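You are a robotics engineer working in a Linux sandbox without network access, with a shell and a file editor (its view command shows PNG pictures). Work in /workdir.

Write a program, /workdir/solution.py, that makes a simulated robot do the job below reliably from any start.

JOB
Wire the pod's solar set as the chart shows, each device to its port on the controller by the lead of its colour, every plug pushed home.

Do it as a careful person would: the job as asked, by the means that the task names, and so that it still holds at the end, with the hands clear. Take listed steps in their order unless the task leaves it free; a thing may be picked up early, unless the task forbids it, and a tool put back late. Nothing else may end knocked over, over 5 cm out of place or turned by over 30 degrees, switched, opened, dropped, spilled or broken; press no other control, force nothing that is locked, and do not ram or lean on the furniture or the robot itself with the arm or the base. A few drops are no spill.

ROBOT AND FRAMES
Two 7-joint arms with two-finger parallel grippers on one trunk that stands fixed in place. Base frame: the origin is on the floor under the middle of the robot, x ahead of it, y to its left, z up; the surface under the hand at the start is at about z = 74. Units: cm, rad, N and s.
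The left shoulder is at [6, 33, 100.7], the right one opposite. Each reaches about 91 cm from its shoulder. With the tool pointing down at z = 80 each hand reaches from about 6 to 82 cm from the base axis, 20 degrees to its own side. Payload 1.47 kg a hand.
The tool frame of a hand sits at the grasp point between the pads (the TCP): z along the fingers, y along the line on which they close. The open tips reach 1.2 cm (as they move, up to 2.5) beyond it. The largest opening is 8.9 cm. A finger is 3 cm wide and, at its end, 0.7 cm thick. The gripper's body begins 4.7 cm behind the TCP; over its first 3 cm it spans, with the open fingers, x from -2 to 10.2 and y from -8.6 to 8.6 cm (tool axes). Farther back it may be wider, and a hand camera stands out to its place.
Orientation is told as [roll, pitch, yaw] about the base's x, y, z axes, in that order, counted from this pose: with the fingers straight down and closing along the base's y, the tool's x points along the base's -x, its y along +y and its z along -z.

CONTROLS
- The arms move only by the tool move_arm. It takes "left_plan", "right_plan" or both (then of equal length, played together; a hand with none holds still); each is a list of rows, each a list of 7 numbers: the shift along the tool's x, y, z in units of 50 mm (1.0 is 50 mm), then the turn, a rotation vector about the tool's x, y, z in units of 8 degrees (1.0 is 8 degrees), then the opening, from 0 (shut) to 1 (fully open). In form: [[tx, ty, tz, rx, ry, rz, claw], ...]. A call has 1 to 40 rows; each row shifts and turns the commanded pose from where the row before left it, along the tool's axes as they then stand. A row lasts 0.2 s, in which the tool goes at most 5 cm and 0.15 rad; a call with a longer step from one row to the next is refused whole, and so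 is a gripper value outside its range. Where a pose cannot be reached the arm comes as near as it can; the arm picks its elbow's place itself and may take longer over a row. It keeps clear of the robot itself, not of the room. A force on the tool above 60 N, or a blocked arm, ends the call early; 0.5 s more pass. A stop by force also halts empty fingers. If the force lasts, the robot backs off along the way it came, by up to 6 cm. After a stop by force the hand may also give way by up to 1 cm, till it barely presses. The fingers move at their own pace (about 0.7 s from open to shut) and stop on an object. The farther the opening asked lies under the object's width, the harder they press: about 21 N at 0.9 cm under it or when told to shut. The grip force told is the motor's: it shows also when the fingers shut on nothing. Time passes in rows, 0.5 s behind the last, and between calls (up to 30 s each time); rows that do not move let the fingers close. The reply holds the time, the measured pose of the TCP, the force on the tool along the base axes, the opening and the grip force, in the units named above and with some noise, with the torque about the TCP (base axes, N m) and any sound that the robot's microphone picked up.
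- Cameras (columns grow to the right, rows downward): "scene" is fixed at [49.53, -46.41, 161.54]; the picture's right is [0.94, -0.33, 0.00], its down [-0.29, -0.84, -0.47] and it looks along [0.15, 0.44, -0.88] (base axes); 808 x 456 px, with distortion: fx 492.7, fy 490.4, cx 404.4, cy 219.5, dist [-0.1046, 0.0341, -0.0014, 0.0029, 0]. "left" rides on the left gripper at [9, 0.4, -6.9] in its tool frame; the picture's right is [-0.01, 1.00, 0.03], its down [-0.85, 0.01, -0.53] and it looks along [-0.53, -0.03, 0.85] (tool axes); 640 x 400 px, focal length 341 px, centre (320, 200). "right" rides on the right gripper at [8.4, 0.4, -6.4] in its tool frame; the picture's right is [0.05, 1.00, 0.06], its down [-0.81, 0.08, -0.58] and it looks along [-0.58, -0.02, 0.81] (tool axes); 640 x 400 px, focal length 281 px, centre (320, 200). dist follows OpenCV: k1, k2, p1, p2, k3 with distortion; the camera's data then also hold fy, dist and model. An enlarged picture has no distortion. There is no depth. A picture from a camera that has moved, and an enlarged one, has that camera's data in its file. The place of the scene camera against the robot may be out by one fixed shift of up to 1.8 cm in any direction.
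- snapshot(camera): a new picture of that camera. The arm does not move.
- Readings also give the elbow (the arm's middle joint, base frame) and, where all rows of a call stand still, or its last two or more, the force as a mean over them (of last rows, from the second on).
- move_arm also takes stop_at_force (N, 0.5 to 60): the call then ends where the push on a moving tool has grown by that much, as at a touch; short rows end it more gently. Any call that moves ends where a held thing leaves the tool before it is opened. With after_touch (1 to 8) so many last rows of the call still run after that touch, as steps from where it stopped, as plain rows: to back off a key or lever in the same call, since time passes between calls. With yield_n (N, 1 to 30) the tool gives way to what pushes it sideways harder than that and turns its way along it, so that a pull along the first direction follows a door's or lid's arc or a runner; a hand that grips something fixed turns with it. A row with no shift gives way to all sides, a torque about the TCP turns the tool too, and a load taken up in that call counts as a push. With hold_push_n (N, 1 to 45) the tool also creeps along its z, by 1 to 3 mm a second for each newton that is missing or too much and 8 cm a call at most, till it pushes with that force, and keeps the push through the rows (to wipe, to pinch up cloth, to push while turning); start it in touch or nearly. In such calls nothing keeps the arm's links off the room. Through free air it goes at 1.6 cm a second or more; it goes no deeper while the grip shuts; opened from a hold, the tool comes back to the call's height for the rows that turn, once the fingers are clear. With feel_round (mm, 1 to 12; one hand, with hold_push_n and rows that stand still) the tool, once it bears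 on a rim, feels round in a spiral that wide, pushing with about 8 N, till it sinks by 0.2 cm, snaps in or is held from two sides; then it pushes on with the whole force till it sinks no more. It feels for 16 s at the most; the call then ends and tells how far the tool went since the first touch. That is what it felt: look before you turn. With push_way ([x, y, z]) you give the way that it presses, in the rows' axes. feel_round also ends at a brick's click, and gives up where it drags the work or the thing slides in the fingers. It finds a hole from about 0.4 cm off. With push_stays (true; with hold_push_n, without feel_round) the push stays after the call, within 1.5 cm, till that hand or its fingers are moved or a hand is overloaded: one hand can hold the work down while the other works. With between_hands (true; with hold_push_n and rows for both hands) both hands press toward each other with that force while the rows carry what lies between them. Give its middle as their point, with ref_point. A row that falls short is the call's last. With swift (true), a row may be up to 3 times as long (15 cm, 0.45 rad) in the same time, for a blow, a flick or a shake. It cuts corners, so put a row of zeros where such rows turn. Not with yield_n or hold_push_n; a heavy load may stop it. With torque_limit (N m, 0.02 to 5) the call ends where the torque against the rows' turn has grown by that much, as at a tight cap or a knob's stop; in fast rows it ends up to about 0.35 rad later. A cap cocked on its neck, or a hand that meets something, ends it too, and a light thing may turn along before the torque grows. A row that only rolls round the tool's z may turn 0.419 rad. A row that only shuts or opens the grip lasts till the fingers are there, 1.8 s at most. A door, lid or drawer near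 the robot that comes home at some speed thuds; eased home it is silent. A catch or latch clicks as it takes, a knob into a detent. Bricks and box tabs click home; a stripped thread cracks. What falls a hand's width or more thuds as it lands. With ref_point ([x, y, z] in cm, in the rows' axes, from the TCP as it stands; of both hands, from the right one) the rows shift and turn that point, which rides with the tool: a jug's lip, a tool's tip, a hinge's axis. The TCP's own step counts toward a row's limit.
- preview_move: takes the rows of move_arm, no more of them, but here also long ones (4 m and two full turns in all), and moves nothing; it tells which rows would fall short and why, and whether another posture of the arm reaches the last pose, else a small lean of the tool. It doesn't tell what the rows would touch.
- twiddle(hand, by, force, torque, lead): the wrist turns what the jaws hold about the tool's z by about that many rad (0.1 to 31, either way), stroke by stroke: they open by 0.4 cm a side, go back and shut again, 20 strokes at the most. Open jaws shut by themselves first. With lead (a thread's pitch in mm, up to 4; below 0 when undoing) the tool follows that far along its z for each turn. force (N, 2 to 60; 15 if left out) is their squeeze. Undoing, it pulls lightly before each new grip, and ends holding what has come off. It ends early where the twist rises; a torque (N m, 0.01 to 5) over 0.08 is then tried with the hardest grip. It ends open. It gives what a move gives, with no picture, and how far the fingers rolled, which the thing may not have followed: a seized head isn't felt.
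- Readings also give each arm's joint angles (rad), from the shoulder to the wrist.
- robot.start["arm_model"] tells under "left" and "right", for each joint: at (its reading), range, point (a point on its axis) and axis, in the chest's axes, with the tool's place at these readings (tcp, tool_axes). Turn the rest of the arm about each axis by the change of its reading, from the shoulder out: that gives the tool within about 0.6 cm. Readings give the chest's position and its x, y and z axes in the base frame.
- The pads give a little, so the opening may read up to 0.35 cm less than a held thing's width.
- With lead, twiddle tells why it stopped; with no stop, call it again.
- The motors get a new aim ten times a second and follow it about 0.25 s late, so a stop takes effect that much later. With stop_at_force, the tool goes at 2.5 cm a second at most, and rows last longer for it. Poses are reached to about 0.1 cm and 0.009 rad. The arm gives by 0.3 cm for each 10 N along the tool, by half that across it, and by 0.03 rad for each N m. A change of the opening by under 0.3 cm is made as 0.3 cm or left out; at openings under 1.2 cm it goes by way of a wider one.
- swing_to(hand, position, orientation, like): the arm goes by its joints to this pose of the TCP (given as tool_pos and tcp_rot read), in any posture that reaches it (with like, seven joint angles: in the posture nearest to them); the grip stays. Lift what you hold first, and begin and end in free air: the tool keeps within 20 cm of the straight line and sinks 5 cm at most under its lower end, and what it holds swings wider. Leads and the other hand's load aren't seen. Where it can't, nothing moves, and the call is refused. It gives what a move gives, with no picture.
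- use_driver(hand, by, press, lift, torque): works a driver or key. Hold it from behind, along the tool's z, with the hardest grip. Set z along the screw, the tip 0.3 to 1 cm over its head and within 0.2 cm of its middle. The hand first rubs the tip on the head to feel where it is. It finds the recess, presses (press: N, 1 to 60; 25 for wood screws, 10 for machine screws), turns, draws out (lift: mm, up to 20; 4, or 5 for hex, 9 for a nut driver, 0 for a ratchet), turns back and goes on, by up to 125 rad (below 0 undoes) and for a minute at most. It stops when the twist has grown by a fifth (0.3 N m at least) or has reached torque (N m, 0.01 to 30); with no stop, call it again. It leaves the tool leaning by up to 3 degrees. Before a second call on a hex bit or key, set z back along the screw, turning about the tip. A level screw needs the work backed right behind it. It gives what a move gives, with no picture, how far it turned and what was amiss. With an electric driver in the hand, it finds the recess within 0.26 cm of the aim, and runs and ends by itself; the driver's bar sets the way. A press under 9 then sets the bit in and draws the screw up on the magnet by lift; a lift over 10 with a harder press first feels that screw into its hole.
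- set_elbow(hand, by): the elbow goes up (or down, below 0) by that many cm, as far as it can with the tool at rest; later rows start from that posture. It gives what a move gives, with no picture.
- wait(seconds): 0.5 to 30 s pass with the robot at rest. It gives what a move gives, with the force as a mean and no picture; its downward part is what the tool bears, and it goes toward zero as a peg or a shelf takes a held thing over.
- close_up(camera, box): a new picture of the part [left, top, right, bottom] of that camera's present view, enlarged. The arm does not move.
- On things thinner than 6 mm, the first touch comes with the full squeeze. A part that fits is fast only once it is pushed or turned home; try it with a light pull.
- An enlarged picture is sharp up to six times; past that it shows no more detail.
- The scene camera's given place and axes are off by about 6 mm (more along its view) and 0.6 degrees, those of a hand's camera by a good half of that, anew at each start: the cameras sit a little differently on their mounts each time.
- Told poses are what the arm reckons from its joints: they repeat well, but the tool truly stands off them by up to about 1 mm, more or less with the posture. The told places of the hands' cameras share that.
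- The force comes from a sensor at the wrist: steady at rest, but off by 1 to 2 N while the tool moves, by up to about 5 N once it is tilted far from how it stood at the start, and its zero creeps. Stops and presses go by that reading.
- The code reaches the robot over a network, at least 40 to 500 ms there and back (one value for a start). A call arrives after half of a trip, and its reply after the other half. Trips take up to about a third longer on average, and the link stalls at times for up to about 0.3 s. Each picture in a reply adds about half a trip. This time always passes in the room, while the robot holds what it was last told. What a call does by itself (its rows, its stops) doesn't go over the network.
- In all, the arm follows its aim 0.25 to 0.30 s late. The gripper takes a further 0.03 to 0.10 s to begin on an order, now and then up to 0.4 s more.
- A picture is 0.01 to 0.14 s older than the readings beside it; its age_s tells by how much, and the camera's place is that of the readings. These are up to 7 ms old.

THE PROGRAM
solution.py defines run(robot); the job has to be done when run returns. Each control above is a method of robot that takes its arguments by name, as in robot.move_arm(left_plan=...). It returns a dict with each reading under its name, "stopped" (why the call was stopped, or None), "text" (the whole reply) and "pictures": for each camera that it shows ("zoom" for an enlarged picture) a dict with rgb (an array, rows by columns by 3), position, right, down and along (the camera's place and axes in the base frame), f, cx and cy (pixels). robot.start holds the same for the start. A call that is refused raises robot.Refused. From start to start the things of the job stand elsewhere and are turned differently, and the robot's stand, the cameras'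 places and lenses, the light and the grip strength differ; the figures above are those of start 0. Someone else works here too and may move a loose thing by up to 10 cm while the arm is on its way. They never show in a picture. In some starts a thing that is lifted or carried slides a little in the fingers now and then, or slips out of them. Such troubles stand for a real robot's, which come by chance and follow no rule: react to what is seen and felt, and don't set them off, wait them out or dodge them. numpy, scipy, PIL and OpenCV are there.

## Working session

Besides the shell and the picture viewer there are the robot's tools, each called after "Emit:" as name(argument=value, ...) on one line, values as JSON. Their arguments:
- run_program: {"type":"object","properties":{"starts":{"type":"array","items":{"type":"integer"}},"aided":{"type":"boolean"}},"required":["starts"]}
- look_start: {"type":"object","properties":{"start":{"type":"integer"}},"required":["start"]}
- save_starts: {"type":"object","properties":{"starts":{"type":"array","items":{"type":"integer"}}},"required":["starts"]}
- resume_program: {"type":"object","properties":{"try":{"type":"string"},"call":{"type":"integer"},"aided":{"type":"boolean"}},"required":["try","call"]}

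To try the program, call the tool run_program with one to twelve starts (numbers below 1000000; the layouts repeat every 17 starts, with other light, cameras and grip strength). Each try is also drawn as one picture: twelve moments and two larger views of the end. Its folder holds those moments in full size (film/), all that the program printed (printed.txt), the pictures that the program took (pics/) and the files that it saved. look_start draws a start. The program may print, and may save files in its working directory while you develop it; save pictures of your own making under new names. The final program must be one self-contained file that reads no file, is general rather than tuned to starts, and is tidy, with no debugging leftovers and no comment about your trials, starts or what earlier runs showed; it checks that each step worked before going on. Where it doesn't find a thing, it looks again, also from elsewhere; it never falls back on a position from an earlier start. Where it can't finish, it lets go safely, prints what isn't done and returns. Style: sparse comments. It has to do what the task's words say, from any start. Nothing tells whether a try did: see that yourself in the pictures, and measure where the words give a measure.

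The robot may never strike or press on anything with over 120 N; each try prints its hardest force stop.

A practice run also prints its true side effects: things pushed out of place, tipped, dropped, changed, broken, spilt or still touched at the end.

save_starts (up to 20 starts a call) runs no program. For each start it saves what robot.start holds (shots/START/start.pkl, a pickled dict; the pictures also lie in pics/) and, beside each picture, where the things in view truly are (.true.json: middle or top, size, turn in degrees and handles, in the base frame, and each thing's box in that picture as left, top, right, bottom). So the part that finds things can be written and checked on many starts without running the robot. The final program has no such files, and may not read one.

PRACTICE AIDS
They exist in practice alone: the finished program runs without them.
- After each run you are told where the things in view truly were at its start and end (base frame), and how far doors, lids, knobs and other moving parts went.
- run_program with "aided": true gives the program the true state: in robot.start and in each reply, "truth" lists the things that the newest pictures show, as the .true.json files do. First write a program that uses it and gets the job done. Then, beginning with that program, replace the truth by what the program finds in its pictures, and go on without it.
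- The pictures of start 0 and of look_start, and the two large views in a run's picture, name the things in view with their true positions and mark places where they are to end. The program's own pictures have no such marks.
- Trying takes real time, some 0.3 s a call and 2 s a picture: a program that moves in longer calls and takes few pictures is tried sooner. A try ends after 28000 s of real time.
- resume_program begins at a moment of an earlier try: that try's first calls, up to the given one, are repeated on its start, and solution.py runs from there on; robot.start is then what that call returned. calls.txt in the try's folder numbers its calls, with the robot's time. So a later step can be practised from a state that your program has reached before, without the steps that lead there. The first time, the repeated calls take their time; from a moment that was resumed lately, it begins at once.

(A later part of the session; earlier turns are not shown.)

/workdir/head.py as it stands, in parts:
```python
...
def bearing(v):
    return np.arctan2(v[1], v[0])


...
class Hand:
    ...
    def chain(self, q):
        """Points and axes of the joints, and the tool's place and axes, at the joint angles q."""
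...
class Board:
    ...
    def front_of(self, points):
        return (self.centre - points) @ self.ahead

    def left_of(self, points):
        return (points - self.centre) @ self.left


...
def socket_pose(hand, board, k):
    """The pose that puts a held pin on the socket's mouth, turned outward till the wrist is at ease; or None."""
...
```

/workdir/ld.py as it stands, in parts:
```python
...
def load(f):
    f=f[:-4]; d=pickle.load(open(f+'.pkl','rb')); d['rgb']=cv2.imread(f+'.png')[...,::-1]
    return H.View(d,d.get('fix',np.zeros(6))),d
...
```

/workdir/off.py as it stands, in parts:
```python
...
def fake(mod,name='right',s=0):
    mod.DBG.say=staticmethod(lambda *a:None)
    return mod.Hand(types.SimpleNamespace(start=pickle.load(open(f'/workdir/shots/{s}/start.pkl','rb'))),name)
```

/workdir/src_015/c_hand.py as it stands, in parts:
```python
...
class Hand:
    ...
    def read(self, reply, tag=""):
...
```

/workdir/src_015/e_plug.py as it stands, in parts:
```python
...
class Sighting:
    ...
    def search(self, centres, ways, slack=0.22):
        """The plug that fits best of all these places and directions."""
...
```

```bash
cd /workdir && cat > t_press.py <<'EOF'
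import re,glob,sys
import numpy as np
num=lambda s:[float(x) for x in re.findall(r'-?\d+\.\d*(?:e-?\d+)?',s)]
for d in sorted(glob.glob('runs/%s*'%sys.argv[1])):
    L=open(d+'/log.txt').read().split('\n'); out=[]; cur=None; grip=0
    for l in L:
        m=re.search(r' w 1\.\d+ (\d+\.\d)',l)
        if m and float(m.group(1))>3: grip=m.group(1)
        if 'HELD' in l: v=num(l.split('HELD')[1]); pitch=v[9]
        if 'CONTACT' in l:
            if cur: out.append(cur)
            v=num(l.split('CONTACT')[1]); cur='%s %s g%s p%.2f C%.2f/%.0f'%(d[-3:],l.split()[0],grip,pitch,-v[2],v[5]); done=False
        elif cur and 'EASED' in l: v=num(l.split('EASED')[1]); cur+=' E%.2f/%.0f'%(-v[2],v[5])
        elif cur and 'PRESS' in l:
            v=num(l.split('PRESS')[1])
            if v[5]>10 and not done: cur+=' P%.2f/%.0f'%(-v[2],v[5]); done=True
            last=v[5]
        elif cur and 'snap' in l: cur+=' snap'
        elif cur and 'STAND' in l: cur+=' |%.0f gap%.2f'%(last,num(l.split('gap')[1])[0])
        elif cur and ('DONE' in l or 'SETBACK' in l): out.append(cur); cur=None
    print('\n'.join(o for o in out if len(sys.argv)<3 or o.count('|')!=1 or 'snap' not in o))
EOF
python3 t_press.py 015 | cut -c1-110
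```

```text
t34 [60] g23.2 p-0.02 C0.24/3 E0.32/4 P0.24/11 snap |18 gap-0.12
t34 [94] g22.8 p-0.02 C0.23/2 E0.33/4 P0.24/12 snap |16 gap-0.06
t34 [153] g22.8 p-0.10 C0.23/2 E0.32/4 P0.15/10 |18 gap0.31 snap |16 gap-0.04
t34 [207] g22.9 p-0.03 C0.21/3 E0.25/4 P0.24/10 snap |13 gap-0.06
t34 [243] g23.2 p-0.03 C0.23/3 E0.28/4 P0.23/11 snap |19 gap-0.11
t34 [276] g22.6 p-0.02 C0.28/2 E0.35/3 P0.28/13 snap |17 gap-0.03
t34 [326] g22.9 p0.01 C0.30/1 E0.46/2 snap P0.71/12 |17 gap-0.13
t34 [359] g22.7 p-0.01 C0.33/2 E0.41/3 P0.33/13 snap |17 gap-0.03
t34 [424] g23.2 p-0.05 C0.15/4 E0.17/5 P0.22/11 snap |21 gap-0.05
t34 [457] g22.4 p0.02 C0.28/2 E0.37/4 snap P0.64/13 |13 gap-0.05
t36 [63] g23.9 p0.01 C0.34/3 E0.39/4 snap P0.81/13 |13 gap-0.06
t36 [96] g24.7 p-0.03 C0.26/2 E0.34/3 snap P0.75/12 |12 gap-0.14
t36 [131] g23.5 p-0.05 C0.25/3 E0.32/4 P0.21/11 snap |14 gap-0.18
t36 [301] g24.2 p-0.13 C0.29/0 E0.37/1 P0.37/12 snap |19 gap-0.15
t36 [347] g24.1 p-0.02 C0.27/3 E0.30/4 snap P0.95/12 |12 gap-0.14
t36 [394] g24.1 p-0.03 C0.30/2 E0.38/3 snap P0.84/16 |16 gap-0.05
t36 [456] g24.2 p0.09 C0.38/1 E0.50/3 P0.09/13 |18 gap0.34 snap |13 gap-0.12
t36 [514] g23.6 p-0.10 C0.33/2 E0.37/3 |1 gap-0.28
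t36 [568] g24.0 p-0.03 C0.29/1 E0.39/3 snap P0.79/12 |12 gap-0.13
t36 [727] g24.1 p-0.09 C0.22/1 E0.37/2 P0.32/12 snap |14 gap-0.15
t36 [834] g23.0 p-0.02 C0.30/3 E0.37/4 snap P0.62/11 |15 gap-0.12
t36 [866] g23.6 p-0.02 C0.30/2 E0.35/3 snap P0.78/13 |13 gap-0.13
t37 [61] g27.9 p-0.02 C0.26/3 E0.31/3 P0.18/11 |19 gap0.27 snap |22 gap-0.16
t37 [118] g27.8 p0.17 C0.39/1 E0.44/2 P0.21/11 |22 gap0.36 |45 gap0.07
t37 [157] g27.5 p0.05 C0.27/3 E0.28/6 P0.02/12 |22 gap0.55
t37 [214] g28.1 p-0.02 C0.27/1 E0.34/3 P0.21/10 |20 gap0.22 snap |25 gap-0.15
t37 [261] g28.1 p0.11 C0.33/0 E0.41/3 P0.13/12 |17 gap0.30 snap |34 gap-0.06
t37 [322] g28.3 p-0.01 C0.21/4 E0.25/5 P0.20/12 |20 gap0.17 snap |21 gap-0.20
t37 [377] g27.1 p0.04 C0.27/3 E0.35/4 P0.21/10 |17 gap0.20 snap |22 gap-0.15
t37 [428] g27.9 p-0.03 C0.28/3 E0.37/5 P0.18/12 |20 gap0.21 snap |25 gap-0.14
t37 [484] g28.2 p0.01 C0.29/3 E0.37/4 P0.21/12 |21 gap0.23 snap |24 gap-0.15
t37 [533] g27.4 p-0.03 C0.28/2 E0.36/4 P0.19/10 |18 gap0.30 snap |26 gap-0.13
t37 [596] g27.6 p-0.03 C0.21/2 E0.31/5 P0.21/12 |21 gap0.15 snap |26 gap-0.19
t37 [644] g27.8 p-0.02 C0.34/1 E0.39/3 P0.23/11 |19 gap0.26 snap |24 gap-0.14
t37 [689] g27.9 p-0.01 C0.21/3 E0.30/5 P0.15/12 |20 gap0.27 snap |22 gap-0.12
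t38 [74] g27.8 p-0.02 C0.29/2 E0.38/3 snap P0.70/15 |15 gap-0.13
t38 [120] g27.8 p-0.03 C0.29/1 E0.43/2 snap P0.74/10 |16 gap-0.14
t38 [174] g27.9 p-0.03 C0.26/2 E0.32/3 snap P0.67/13 |13 gap-0.08
t38 [206] g28.3 p-0.03 C0.23/3 E0.32/4 P0.28/11 snap |16 gap-0.16
t38 [243] g27.9 p-0.03 C0.34/1 E0.44/2 snap P0.71/13 |13 gap-0.12
t38 [290] g28.2 p0.04 C0.32/1 E0.47/2 snap P0.64/13 |13 gap-0.14
t38 [349] g28.2 p-0.02 C0.33/1 E0.47/2 snap P0.70/13 |13 gap-0.03
t38 [381] g28.1 p-0.03 C0.28/2 E0.41/4 P0.36/12 snap |17 gap-0.04
t38 [418] g28.1 p-0.02 C0.31/2 E0.39/3 snap P0.69/13 |13 gap-0.17
t38 [450] g27.5 p0.06 C0.35/0 E0.42/2 P0.29/12 |22 gap0.03 snap |11 gap-0.06
t43 [72] g27.7 p-0.02 C0.26/3 E0.30/4 P0.21/13 snap |25 gap-0.11
t43 [106] g27.9 p-0.02 C0.17/3 E0.22/4 P0.19/12 snap |25 gap-0.09
t43 [145] g27.7 p-0.01 C0.19/4 E0.21/5 P0.21/14 |18 gap0.32 snap |23 gap-0.02
t43 [199] g27.7 p-0.01 C0.15/3 E0.20/4 P0.18/12 snap |26 gap-0.07
t43 [249] g28.4 p-0.02 C0.24/2 E0.33/5 P0.17/13 |17 gap0.30 snap |21 gap-0.10
t43 [325] g27.9 p0.18 C0.34/0 E0.48/3 P0.14/12 |17 gap0.46 snap |26 gap-0.02
t43 [375] g28.1 p-0.02 C0.24/2 E0.33/4 P0.26/12 snap |22 gap-0.09
t43 [408] g27.5 p-0.03 C0.21/3 E0.32/5 P0.23/14 |17 gap0.33 snap |25 gap-0.10
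t43 [456] g27.9 p-0.02 C0.20/3 E0.24/4 P0.22/12 snap |24 gap-0.09
t43 [490] g27.7 p0.17 C0.38/0 E0.48/3 P0.17/11 |21 gap0.39 snap |2 gap-0.10
t44 [62] g22.7 p-0.02 C0.26/2 E0.32/3 P0.22/12 |20 gap0.26 snap |22 gap-0.15
t44 [117] g22.2 p-0.00 C0.20/3 E0.26/5 P0.20/12 |20 gap0.30 snap |22 gap-0.13
t44 [165] g23.1 p-0.01 C0.11/5 E0.16/6 P0.20/14 |18 gap0.35 snap |21 gap-0.05
t44 [308] g23.2 p0.01 C0.20/4 E0.21/5 P0.19/12 |19 gap0.26 snap |23 gap-0.11
t44 [368] g22.6 p0.11 C0.32/0 E0.43/3 P0.21/11 |22 gap0.43 snap |32 gap-0.15
t44 [426] g22.8 p-0.01 C0.14/4 E0.19/5 P0.23/12 |20 gap0.34 snap |26 gap-0.06
t44 [488] g22.4 p-0.03 C0.22/3 E0.31/4 P0.20/11 |20 gap0.28 snap |25 gap-0.11
t44 [544] g22.7 p-0.03 C0.20/2 E0.33/4 P0.21/11 |18 gap0.32 snap |25 gap-0.11
t44 [599] g22.9 p-0.03 C0.21/2 E0.28/4 P0.24/11 |21 gap0.28 snap |31 gap-0.15
t44 [645] g23.2 p-0.01 C0.17/4 E0.21/4 P0.20/11 |19 gap0.31 snap |22 gap-0.11
t47 [78] g27.6 p0.12 C0.33/2 E0.40/3 P0.06/12 |20 gap0.28 snap |10 gap-0.06
t47 [121] g27.7 p0.01 C0.12/5 E0.26/4 P0.23/10 snap |13 gap-0.19
t47 [159] g27.9 p-0.01 C0.14/4 E0.16/5 P0.20/12 |18 gap0.24 snap |16 gap-0.14
t47 [219] g27.8 p-0.02 C0.18/3 E0.30/4 snap P0.69/13 |13 gap0.02
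t47 [255] g27.4 p-0.03 C0.17/3 E0.22/4 P0.25/11 snap |19 gap-0.12
t47 [288] g27.4 p-0.02 C0.21/3 E0.27/4 snap P0.64/14 |14 gap-0.18
t47 [335] g27.8 p-0.02 C0.34/3 E0.39/4 P0.14/10 snap |16 gap0.02
t47 [378] g27.9 p-0.03 C0.16/3 E0.21/4 P0.24/10 snap |16 gap-0.17
t47 [414] g28.2 p-0.03 C0.24/3 E0.33/4 snap P0.56/11 |11 gap-0.16
t47 [445] g28.1 p-0.02 C0.20/3 E0.23/4 P0.27/10 snap |16 gap-0.18
t49 [65] g27.4 p-0.02 C0.34/0 E0.45/3 snap P0.59/16 |16 gap-0.14
t49 [104] g28.2 p-0.05 C0.23/1 E0.27/2 P0.26/10 snap |15 gap-0.11
t49 [151] g28.0 p-0.01 C0.23/3 E0.30/5 snap P0.60/15 |15 gap-0.17
t49 [182] g27.7 p-0.03 C0.31/1 E0.48/3 snap P0.61/12 |12 gap-0.12
t49 [219] g27.8 p-0.03 C0.38/1 E0.48/2 snap P0.59/16 |16 gap-0.15
t49 [262] g27.9 p0.03 C0.38/1 E0.45/2 snap P0.64/12 |12 gap-0.14
t49 [298] g28.3 p-0.03 C0.30/1 E0.40/3 snap P0.66/14 |14 gap-0.13
t49 [329] g27.7 p-0.02 C0.26/2 E0.39/3 snap P0.65/14 |14 gap-0.15
t49 [366] g28.1 p-0.07 C0.36/1 E0.45/3 snap P0.64/14 |14 gap-0.13
t49 [398] g28.0 p-0.02 C0.30/2 E0.38/4 snap P0.60/12 |12 gap-0.14
```

```bash
cd /workdir && for d in runs/015_*; do grep STAND $d/log.txt | tail -10 | awk '{printf "%s:%s/%s ", $3,$4,$6}'; echo; done; cat ld.py off.py; ls runs/015_start34 | head -30; ls runs/012_start46 2>/dev/null | head -40; ls runs | head -40 | tr '\n' ' '
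```

```text
0:1.00/-0.09 1:0.88/-0.05 2:1.00/-0.06 5:1.00/-0.16 6:1.00/-0.13 3:1.00/-0.06 4:1.00/-0.04 7:0.99/-0.12 8:0.98/-0.12 9:1.00/-0.10 
0:1.00/-0.10 1:1.00/-0.07 2:1.00/-0.07 5:1.00/-0.20 6:0.24/0.90 3:1.00/-0.18 4:1.00/-0.17 7:1.00/-0.10 8:1.00/-0.11 9:1.00/-0.10 
0:1.00/-0.18 1:0.98/-0.19 2:1.00/-0.14 5:1.00/-0.20 6:1.00/-0.15 3:1.00/-0.15 4:1.00/-0.11 7:1.00/-0.10 8:0.75/0.00 9:1.00/-0.11 
0:1.00/-0.10 1:1.00/-0.08 2:1.00/-0.07 5:1.00/-0.09 6:1.00/-0.06 3:1.00/-0.15 4:1.00/-0.11 7:1.00/-0.18 8:1.00/-0.16 9:1.00/-0.13 
0:1.00/-0.12 1:0.86/-0.13 2:1.00/-0.12 5:1.00/-0.13 6:1.00/-0.06 3:0.98/-0.07 4:1.00/-0.13 7:1.00/-0.05 8:1.00/-0.17 9:1.00/-0.13 
0:1.00/-0.21 1:0.88/-0.12 2:1.00/-0.13 5:0.98/-0.10 6:1.00/-0.09 3:1.00/-0.12 4:1.00/-0.09 7:0.95/-0.18 8:0.89/-0.13 9:1.00/-0.13 
0:1.00/-0.09 1:1.00/-0.08 2:1.00/-0.08 5:0.98/-0.08 6:1.00/-0.09 3:1.00/-0.19 4:1.00/-0.20 7:0.97/-0.16 8:1.00/-0.19 9:1.00/-0.15 
0:1.00/-0.15 7:0.98/-0.13 4:1.00/-0.14 0:1.00/-0.12 1:1.00/-0.08 2:1.00/-0.00 5:1.00/-0.15 6:1.00/-0.10 3:1.00/-0.13 4:1.00/-0.15 
import pickle,cv2,numpy as np
import head as H
def load(f):
    f=f[:-4]; d=pickle.load(open(f+'.pkl','rb')); d['rgb']=cv2.imread(f+'.png')[...,::-1]
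    return H.View(d,d.get('fix',np.zeros(6))),d
def draw(im,v,p,s=None,col=(0,255,255)):
    for u in H.outline(v,p.centre,p.way,0.0): cv2.circle(im,tuple(int(round(a*16)) for a in u),20,col,-1,cv2.LINE_AA,4)
def true_plugs(T):
    o=[]
    for t in T:
        if t['name'].endswith(' plug'):
            col=t['name'].split()[0]; c=np.array(t['centre']); L=[t for t in T if t['name']==col+' lead']
            if not L: continue
            e=min(L[0]['corners'],key=lambda e:np.linalg.norm(e-c)); o.append(H.Plug(col,c,c-e))
    return o
def sheet(T,out,cols):
    T=T+[0*T[0]]*(-len(T)%cols)
    cv2.imwrite(out,np.vstack([np.hstack(T[i:i+cols]) for i in range(0,len(T),cols)])[...,::-1])
import pickle,types,os
import numpy as np
def fake(mod,name='right',s=0):
    mod.DBG.say=staticmethod(lambda *a:None)
    return mod.Hand(types.SimpleNamespace(start=pickle.load(open(f'/workdir/shots/{s}/start.pkl','rb'))),name)
calls.txt
film
film.png
log.txt
p0006_left_board.pkl
p0006_left_board.png
p0008_left_board.pkl
p0008_left_board.png
p0010_left_board.pkl
p0010_left_board.png
p0012_left_board.pkl
p0012_left_board.png
p0014_left_board.pkl
p0014_left_board.png
p0016_left_board.pkl
p0016_left_board.png
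p0018_left_board.pkl
p0018_left_board.png
p0022_right_board.pkl
p0022_right_board.png
p0024_right_board.pkl
p0024_right_board.png
p0026_right_board.pkl
p0026_right_board.png
p0028_right_board.pkl
p0028_right_board.png
p0030_right_board.pkl
p0030_right_board.png
p0032_right_board.pkl
p0032_right_board.png
calls.txt
film
film.png
log.txt
p0004_left_board.pkl
p0004_left_board.png
p0006_left_board.pkl
p0006_left_board.png
p0008_left_board.pkl
p0008_left_board.png
p0010_left_board.pkl
p0010_left_board.png
p0012_left_board.pkl
p0012_left_board.png
p0014_left_board.pkl
p0014_left_board.png
p0016_left_board.pkl
p0016_left_board.png
p0019_right_board.pkl
p0019_right_board.png
p0021_right_board.pkl
p0021_right_board.png
p0023_right_board.pkl
p0023_right_board.png
p0025_right_board.pkl
p0025_right_board.png
p0027_right_board.pkl
p0027_right_board.png
p0029_right_board.pkl
p0029_right_board.png
p0031_right_board.pkl
p0031_right_board.png
p0033_left_park.pkl
p0033_left_park.png
p0034_left_zyellow.pkl
p0034_left_zyellow.png
p0035_left_zred.pkl
p0035_left_zred.png
p0036_left_zpurple.pkl
p0036_left_zpurple.png
002_start0 003_start0 003_start1 003_start11 003_start13 003_start15 003_start16 003_start3 003_start5 004_start0 004_start11 005_start0 006_start0 007_start0 008_start11 010_start11 011_start34 011_start35 011_start36 011_start37 011_start38 011_start39 012_start40 012_start41 012_start42 012_start43 012_start44 012_start46 012_start47 012_start48 012_start49 012_start50 012_start96 013_start34 013_start36 013_start37 013_start38 013_start42 013_start47 014_start34 
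```

```bash
cd /workdir && cat > t_dis.py <<'EOF'
import json,glob,numpy as np,collections
seen=collections.defaultdict(list)
for d in sorted(glob.glob('shots/*'),key=lambda s:int(s.split('/')[1])):
    T={}
    for f in glob.glob(d+'/**/*.true.json',recursive=True):
        j=json.load(open(f)); j=j if isinstance(j,list) else j.get('things',j)
        for t in j: T[t['name']]=t
    if d.endswith('/0'): print(list(T)); print(list(T.values())[0])
    c=[t for n,t in T.items() if 'controller' in n]
    for n,t in T.items(): seen[n].append((d,t,c[0] if c else None))
for n,v in seen.items():
    if len(v)<30:
        print(n,len(v),v[0][1].get('size'),[tuple(np.round(np.array(t.get('centre',t.get('top')))[:2]-np.array([0,c.get('centre',c.get('top'))[1]])).astype(int).tolist()) for d,t,c in v if c][:12])
EOF
python3 t_dis.py | cut -c1-400
```

```text
['yellow lead', 'yellow plug', 'red lead', 'red plug', 'purple lead', 'purple plug', 'blue lead', 'blue plug', 'green lead', 'green plug', 'water bottle']
{'name': 'yellow lead', 'centre': [49.8, -6.1, 74.4], 'corners': [[53.9, 15.3, 74.7], [53.9, 15.3, 74.7], [46.1, -27.6, 74.7], [46.1, -27.6, 74.7]], 'top_z': 74.8, 'box': [0, 130, 288, 185]}
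water bottle 2 [6.0, 6.0, 20.0] []
chutney jar 2 [6.8, 6.8, 9.5] []
parts bin 1 [16.2, 21.8, 13.4] []
wiring chart 1 [42.7, 19.6, 27.0] []
tea caddy 5 [9.0, 9.0, 14.0] []
firewood log 8 [9.6, 9.6, 24.0] []
poncho box 2 [13.0, 3.0, 18.0] []
baked bean tin 2 [7.4, 7.4, 10.8] []
fudge box 1 [11.0, 4.5, 15.0] []
```

```bash
cd /workdir && cat > t_dis.py <<'EOF'
import json,glob,numpy as np,collections,pickle
np.set_printoptions(precision=1,suppress=True,linewidth=200)
import head as H
rows=[]
for d in sorted(glob.glob('runs/01[125]_*')):
    try: B=H.Board(pickle.load(open(d+'/sockets.pkl','rb')))
    except Exception as e: continue
    T={}
    for f in sorted(glob.glob(d+'/p*.pkl'))[:60]:
        for t in pickle.load(open(f,'rb')).get('truth') or []: T.setdefault(t['name'],t)
    if d.endswith('015_start34'): print([(n,t.get('size'),round(B.front_of(np.array(t['centre'])),1),round(B.left_of(np.array(t['centre'])),1)) for n,t in T.items() if 'lead' not in n and 'plug' not in n and 'centre' in t])
    o=[]
    for n,t in T.items():
        if any(k in n for k in ('lead','plug','chart')) or 'centre' not in t or 'size' not in t: continue
        c=np.array(t['centre'])
        if B.front_of(c)>2 or abs(B.left_of(c))>44: o.append('%s f%.0f l%.0f %s'%(n,B.front_of(c),B.left_of(c),t['size']))
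    print(d[5:],B.centre[:2],'%.2f'%B.turn,o)
EOF
python3 t_dis.py | cut -c1-700; python3 - <<'EOF'
import json,glob,numpy as np
for d in sorted(glob.glob('/workdir/shots/*'),key=lambda s:int(s.split('/')[-1])):
    T={}
    for f in glob.glob(d+'/**/*.true.json',recursive=True):
        j=json.load(open(f)); j=j if isinstance(j,list) else j.get('things',j)
        for t in j: T[t['name']]=t
    o=[(n,[round(v) for v in t['centre'][:2]],t['size'][2]) for n,t in T.items() if n in ('water bottle','chutney jar','parts bin','tea caddy','firewood log','poncho box','baked bean tin','fudge box')]
    if o: print(d.split('/')[-1],o,end='; ')
EOF
```

```text
011_start34 [68.82  0.41] -0.08 ['water bottle f24 l-49 [6.0, 6.0, 20.0]', 'baked bean tin f28 l47 [7.4, 7.4, 10.8]']
011_start35 [66.86  3.3 ] 0.02 ['fudge box f34 l-53 [11.0, 4.5, 15.0]', 'parts bin f-1 l-56 [14.1, 23.3, 12.1]']
011_start36 [66.62 -4.14] -0.10 ['chutney jar f29 l40 [6.8, 6.8, 9.5]', 'parts bin f3 l-56 [14.8, 21.9, 12.4]']
011_start37 [67.48 -7.  ] -0.01 ['baked bean tin f30 l-44 [7.4, 7.4, 10.8]']
011_start38 [72.11  0.68] -0.09 ['parts bin f4 l-54 [14.9, 25.3, 12.7]', 'tea caddy f23 l56 [9.0, 9.0, 14.0]']
011_start39 [64.96  7.44] -0.02 ['tea caddy f27 l-54 [9.0, 9.0, 14.0]', 'parts bin f5 l-55 [14.8, 24.4, 12.4]']
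012_start41 [63.6  -2.84] -0.00 ['poncho box f27 l56 [13.0, 3.0, 18.0]']
012_start43 [64.61  1.92] 0.03 ['parts bin f1 l-57 [14.9, 22.1, 12.7]']
012_start44 [67.52  1.76] 0.00 ['firewood log f24 l-52 [9.6, 9.6, 24.0]']
012_start46 [68.38 -5.13] -0.07 ['tea caddy f31 l52 [9.0, 9.0, 14.0]']
012_start47 [72.1 -9.3] -0.05 ['firewood log f23 l-53 [9.6, 9.6, 24.0]', 'tea caddy f13 l59 [9.0, 9.0, 14.0]']
012_start49 [ 68.13 -13.43] -0.06 ['poncho box f22 l55 [13.0, 3.0, 18.0]']
012_start50 [64.27  1.85] 0.02 ['parts bin f-0 l-56 [15.9, 25.0, 13.0]']
012_start96 [71.34 -5.38] 0.06 ['firewood log f25 l-51 [9.6, 9.6, 24.0]']
[('water bottle', [6.0, 6.0, 20.0], np.float64(23.6), np.float64(-48.9)), ('baked bean tin', [7.4, 7.4, 10.8], np.float64(27.7), np.float64(46.7)), ('parts bin', [14.4, 22.7, 11.7], np.float64(2.0), np.float64(-55.9)), ('wiring chart', [39.0, 17.9, 24.6], np.float64(-29.8), np.float64(5.5)), ('chutney jar', [6.8, 6.8, 9.5], np.float64(13.8), np.float64(55.1))]
015_start34 [68.83  0.42] -0.08 ['water bottle f24 l-49 [6.0, 6.0, 20.0]', 'baked bean tin f28 l47 [7.4, 7.4, 10.8]', 'parts bin f2 l-56 [14.4, 22.7, 11.7]', 'chutney jar f14 l55 [6.8, 6.8, 9.5]']
015_start36 [66.62 -4.18] -0.10 ['chutney jar f29 l40 [6.8, 6.8, 9.5]', 'parts bin f3 l-56 [14.8, 21.9, 12.4]']
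015_start37 [67.5  -6.99] -0.01 ['baked bean tin f30 l-44 [7.4, 7.4, 10.8]', 'parts bin f-2 l-56 [16.2, 21.8, 13.4]']
015_start38 [72.12  0.66] -0.09 ['parts bin f4 l-54 [14.9, 25.3, 12.7]', 'tea caddy f23 l56 [9.0, 9.0, 14.0]']
015_start43 [64.61  1.9 ] 0.03 ['parts bin f1 l-57 [14.9, 22.1, 12.7]', 'electrical kit case f-20 l57 [39.2, 20.4, 12.1]']
015_start44 [67.52  1.76] 0.00 ['firewood log f24 l-52 [9.6, 9.6, 24.0]', 'parts bin f0 l-58 [16.2, 24.4, 12.3]', 'electrical kit case f-18 l58 [41.7, 21.7, 12.8]']
015_start47 [72.1 -9.3] -0.05 ['tea caddy f21 l54 [9.0, 9.0, 14.0]', 'parts bin f-0 l-60 [15.8, 23.7, 11.6]']
015_start49 [ 68.1  -13.42] -0.06 ['poncho box f22 l55 [13.0, 3.0, 18.0]', 'parts bin f2 l-55 [13.9, 23.5, 12.3]', 'electrical kit case f-17 l55 [39.1, 20.3, 12.0]']
0 [('water bottle', [41, -46], 20.0)]; 2 [('chutney jar', [42, 39], 9.5)]; 3 [('parts bin', [69, -63], 13.4)]; 5 [('tea caddy', [37, -48], 14.0)]; 6 [('firewood log', [43, -54], 24.0)]; 7 [('poncho box', [36, 53], 18.0)]; 10 [('firewood log', [44, -51], 24.0)]; 11 [('baked bean tin', [49, -55], 10.8)]; 12 [('tea caddy', [41, 49], 14.0)]; 13 [('tea caddy', [54, 46], 14.0)]; 17 [('water bottle', [42, -46], 20.0)]; 18 [('fudge box', [34, -50], 15.0)]; 19 [('chutney jar', [42, 39], 9.5)]; 20 [('baked bean tin', [38, -51], 10.8)]; 21 [('tea caddy', [54, 59], 14.0)]; 22 [('tea caddy', [37, -48], 14.0)]; 23 [('firewood log', [43, -54], 24.0)]; 27 [('firewood log', [44, -51], 24.0)]; 28 [('firewood log', [49, -58], 24.0)]; 32 [('poncho box', [49, 43], 18.0)]; 45 [('firewood log', [49, -58], 24.0)]; 62 [('firewood log', [49, -58], 24.0)]; 79 [('firewood log', [49, -58], 24.0)]; 
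```

```bash
cd /workdir && cat > t_clear.py <<'EOF'
import glob,numpy as np,pickle,re,sys
np.set_printoptions(precision=1,suppress=True,linewidth=200)
import head as H, off
hands={'L':off.fake(H,'left'),'R':off.fake(H,'right')}
num=lambda s:np.array([float(x) for x in re.findall(r'-?\d+\.\d*',s)])
for d in sorted(glob.glob('runs/%s_*'%sys.argv[1])):
    B=H.Board(pickle.load(open(d+'/sockets.pkl','rb')))
    T={}
    for f in sorted(glob.glob(d+'/p*.pkl'))[:60]:
        for t in pickle.load(open(f,'rb')).get('truth') or []: T.setdefault(t['name'],t)
    D=[t for n,t in T.items() if not any(k in n for k in ('lead','plug','chart','kit','bin')) and 'size' in t]
    res=[]; outer=[]
    for l in open(d+'/log.txt'):
        m=re.match(r'\[(\d+)\] \w* ([LR]) (\[.*?\]) (\[.*?\]).* q (\[.*\])',l)
        if not m: continue
        P,_,tcp,R=hands[m.group(2)].chain(num(m.group(5)))
        pts=np.r_[np.linspace(tcp,P[5],12),np.linspace(P[5],P[3],12),[tcp+R@[9,0,-7]]]
        for t in D:
            c=np.array(t['centre']); h=np.clip(np.linalg.norm((pts-c)[:,:2],axis=1)-max(t['size'][:2])/2,0,None); v=np.clip(pts[:,2]-c[2]-t['size'][2]/2,0,None)
            g=np.hypot(h,v); res.append((round(g.min(),1),int(g.argmin()),t['name'],m.group(1),m.group(3),m.group(4)))
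    print(d[5:],min(res))
    if len(sys.argv)>2: print([[(k,round(np.degrees(H.bearing(p[1][:,2])-B.turn))) for k in range(10) for p in [H.socket_pose(h,B,k)] if p] for h in hands.values()])
print(np.linalg.norm(tcp-P[5]))
EOF
python3 t_clear.py 015 1
```

```text
015_start34 (np.float64(13.6), 7, 'baked bean tin', '302', '[66.44 38.01 77.02]', '[-111.1   -0.1]')
[[(0, 5), (1, 0), (2, 0), (3, 0), (4, 0), (5, 30), (6, 15), (7, 0), (8, 0)], [(0, 0), (1, 0), (2, 0), (3, 0), (4, 0), (6, 0), (7, 0), (8, -10), (9, -20)]]
015_start36 (np.float64(13.3), 7, 'chutney jar', '280', '[62.98 29.   82.02]', '[19.  75.2]')
[[(0, 0), (1, 0), (2, 0), (3, 0), (4, 0), (5, 25), (6, 10), (7, 0)], [(0, 0), (1, 0), (2, 0), (3, 0), (4, 0), (6, 0), (7, -5), (8, -15), (9, -25)]]
015_start37 (np.float64(16.7), 6, 'baked bean tin', '436', '[ 60.36 -39.91  81.13]', '[-30.4  75.1]')
[[(0, 0), (1, 0), (2, 0), (3, 0), (4, 0), (5, 20), (6, 5), (7, 0)], [(0, 0), (1, 0), (2, 0), (3, 0), (4, -5), (6, 0), (7, -15), (8, -20), (9, -30)]]
015_start38 (np.float64(18.3), 6, 'tea caddy', '312', '[64.75 36.29 76.79]', '[-77.7  -0. ]')
[[(0, 5), (1, 5), (2, 0), (3, 0), (4, 0), (5, 30), (6, 15), (7, 0), (8, 0)], [(0, 0), (1, 0), (2, 0), (3, 0), (4, 0), (7, 0), (8, -10), (9, -20)]]
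015_start43 (np.float64(17.7), 24, 'firewood log', '13', '[65.07 15.72 95.78]', '[69.  14.2]')
[[(0, 0), (1, 0), (2, 0), (3, 0), (4, 0), (5, 30), (6, 10), (7, 0), (8, 0)], [(0, 0), (1, 0), (2, 0), (3, 0), (4, 0), (6, 0), (7, -5), (8, -15), (9, -25)]]
015_start44 (np.float64(17.4), 8, 'firewood log', '379', '[ 66.22 -34.68  82.63]', '[-25.   74.8]')
[[(0, 0), (1, 0), (2, 0), (3, 0), (4, 0), (5, 25), (6, 10), (7, 0), (8, 0)], [(0, 0), (1, 0), (2, 0), (3, 0), (4, 0), (6, 0), (7, -5), (8, -15), (9, -25)]]
015_start47 (np.float64(18.4), 7, 'tea caddy', '226', '[71.91 25.89 80.41]', '[17.4 75.1]')
[[(0, 0), (1, 0), (2, 0), (3, 0), (4, 0), (5, 20), (6, 5)], [(0, 0), (1, 0), (2, 0), (3, 0), (4, -5), (6, 0), (7, -15), (8, -20), (9, -30)]]
015_start49 (np.float64(15.4), 0, 'poncho box', '284', '[54.81 21.5  77.51]', '[-67.3 -15.2]')
[[(0, 0), (1, 0), (2, 0), (3, 0), (4, 0), (5, 15), (6, 0)], [(0, 0), (1, 0), (2, 0), (3, -5), (4, -5), (5, 0), (6, 0), (7, -15), (8, -25), (9, -35)]]
25.828756006492846
```

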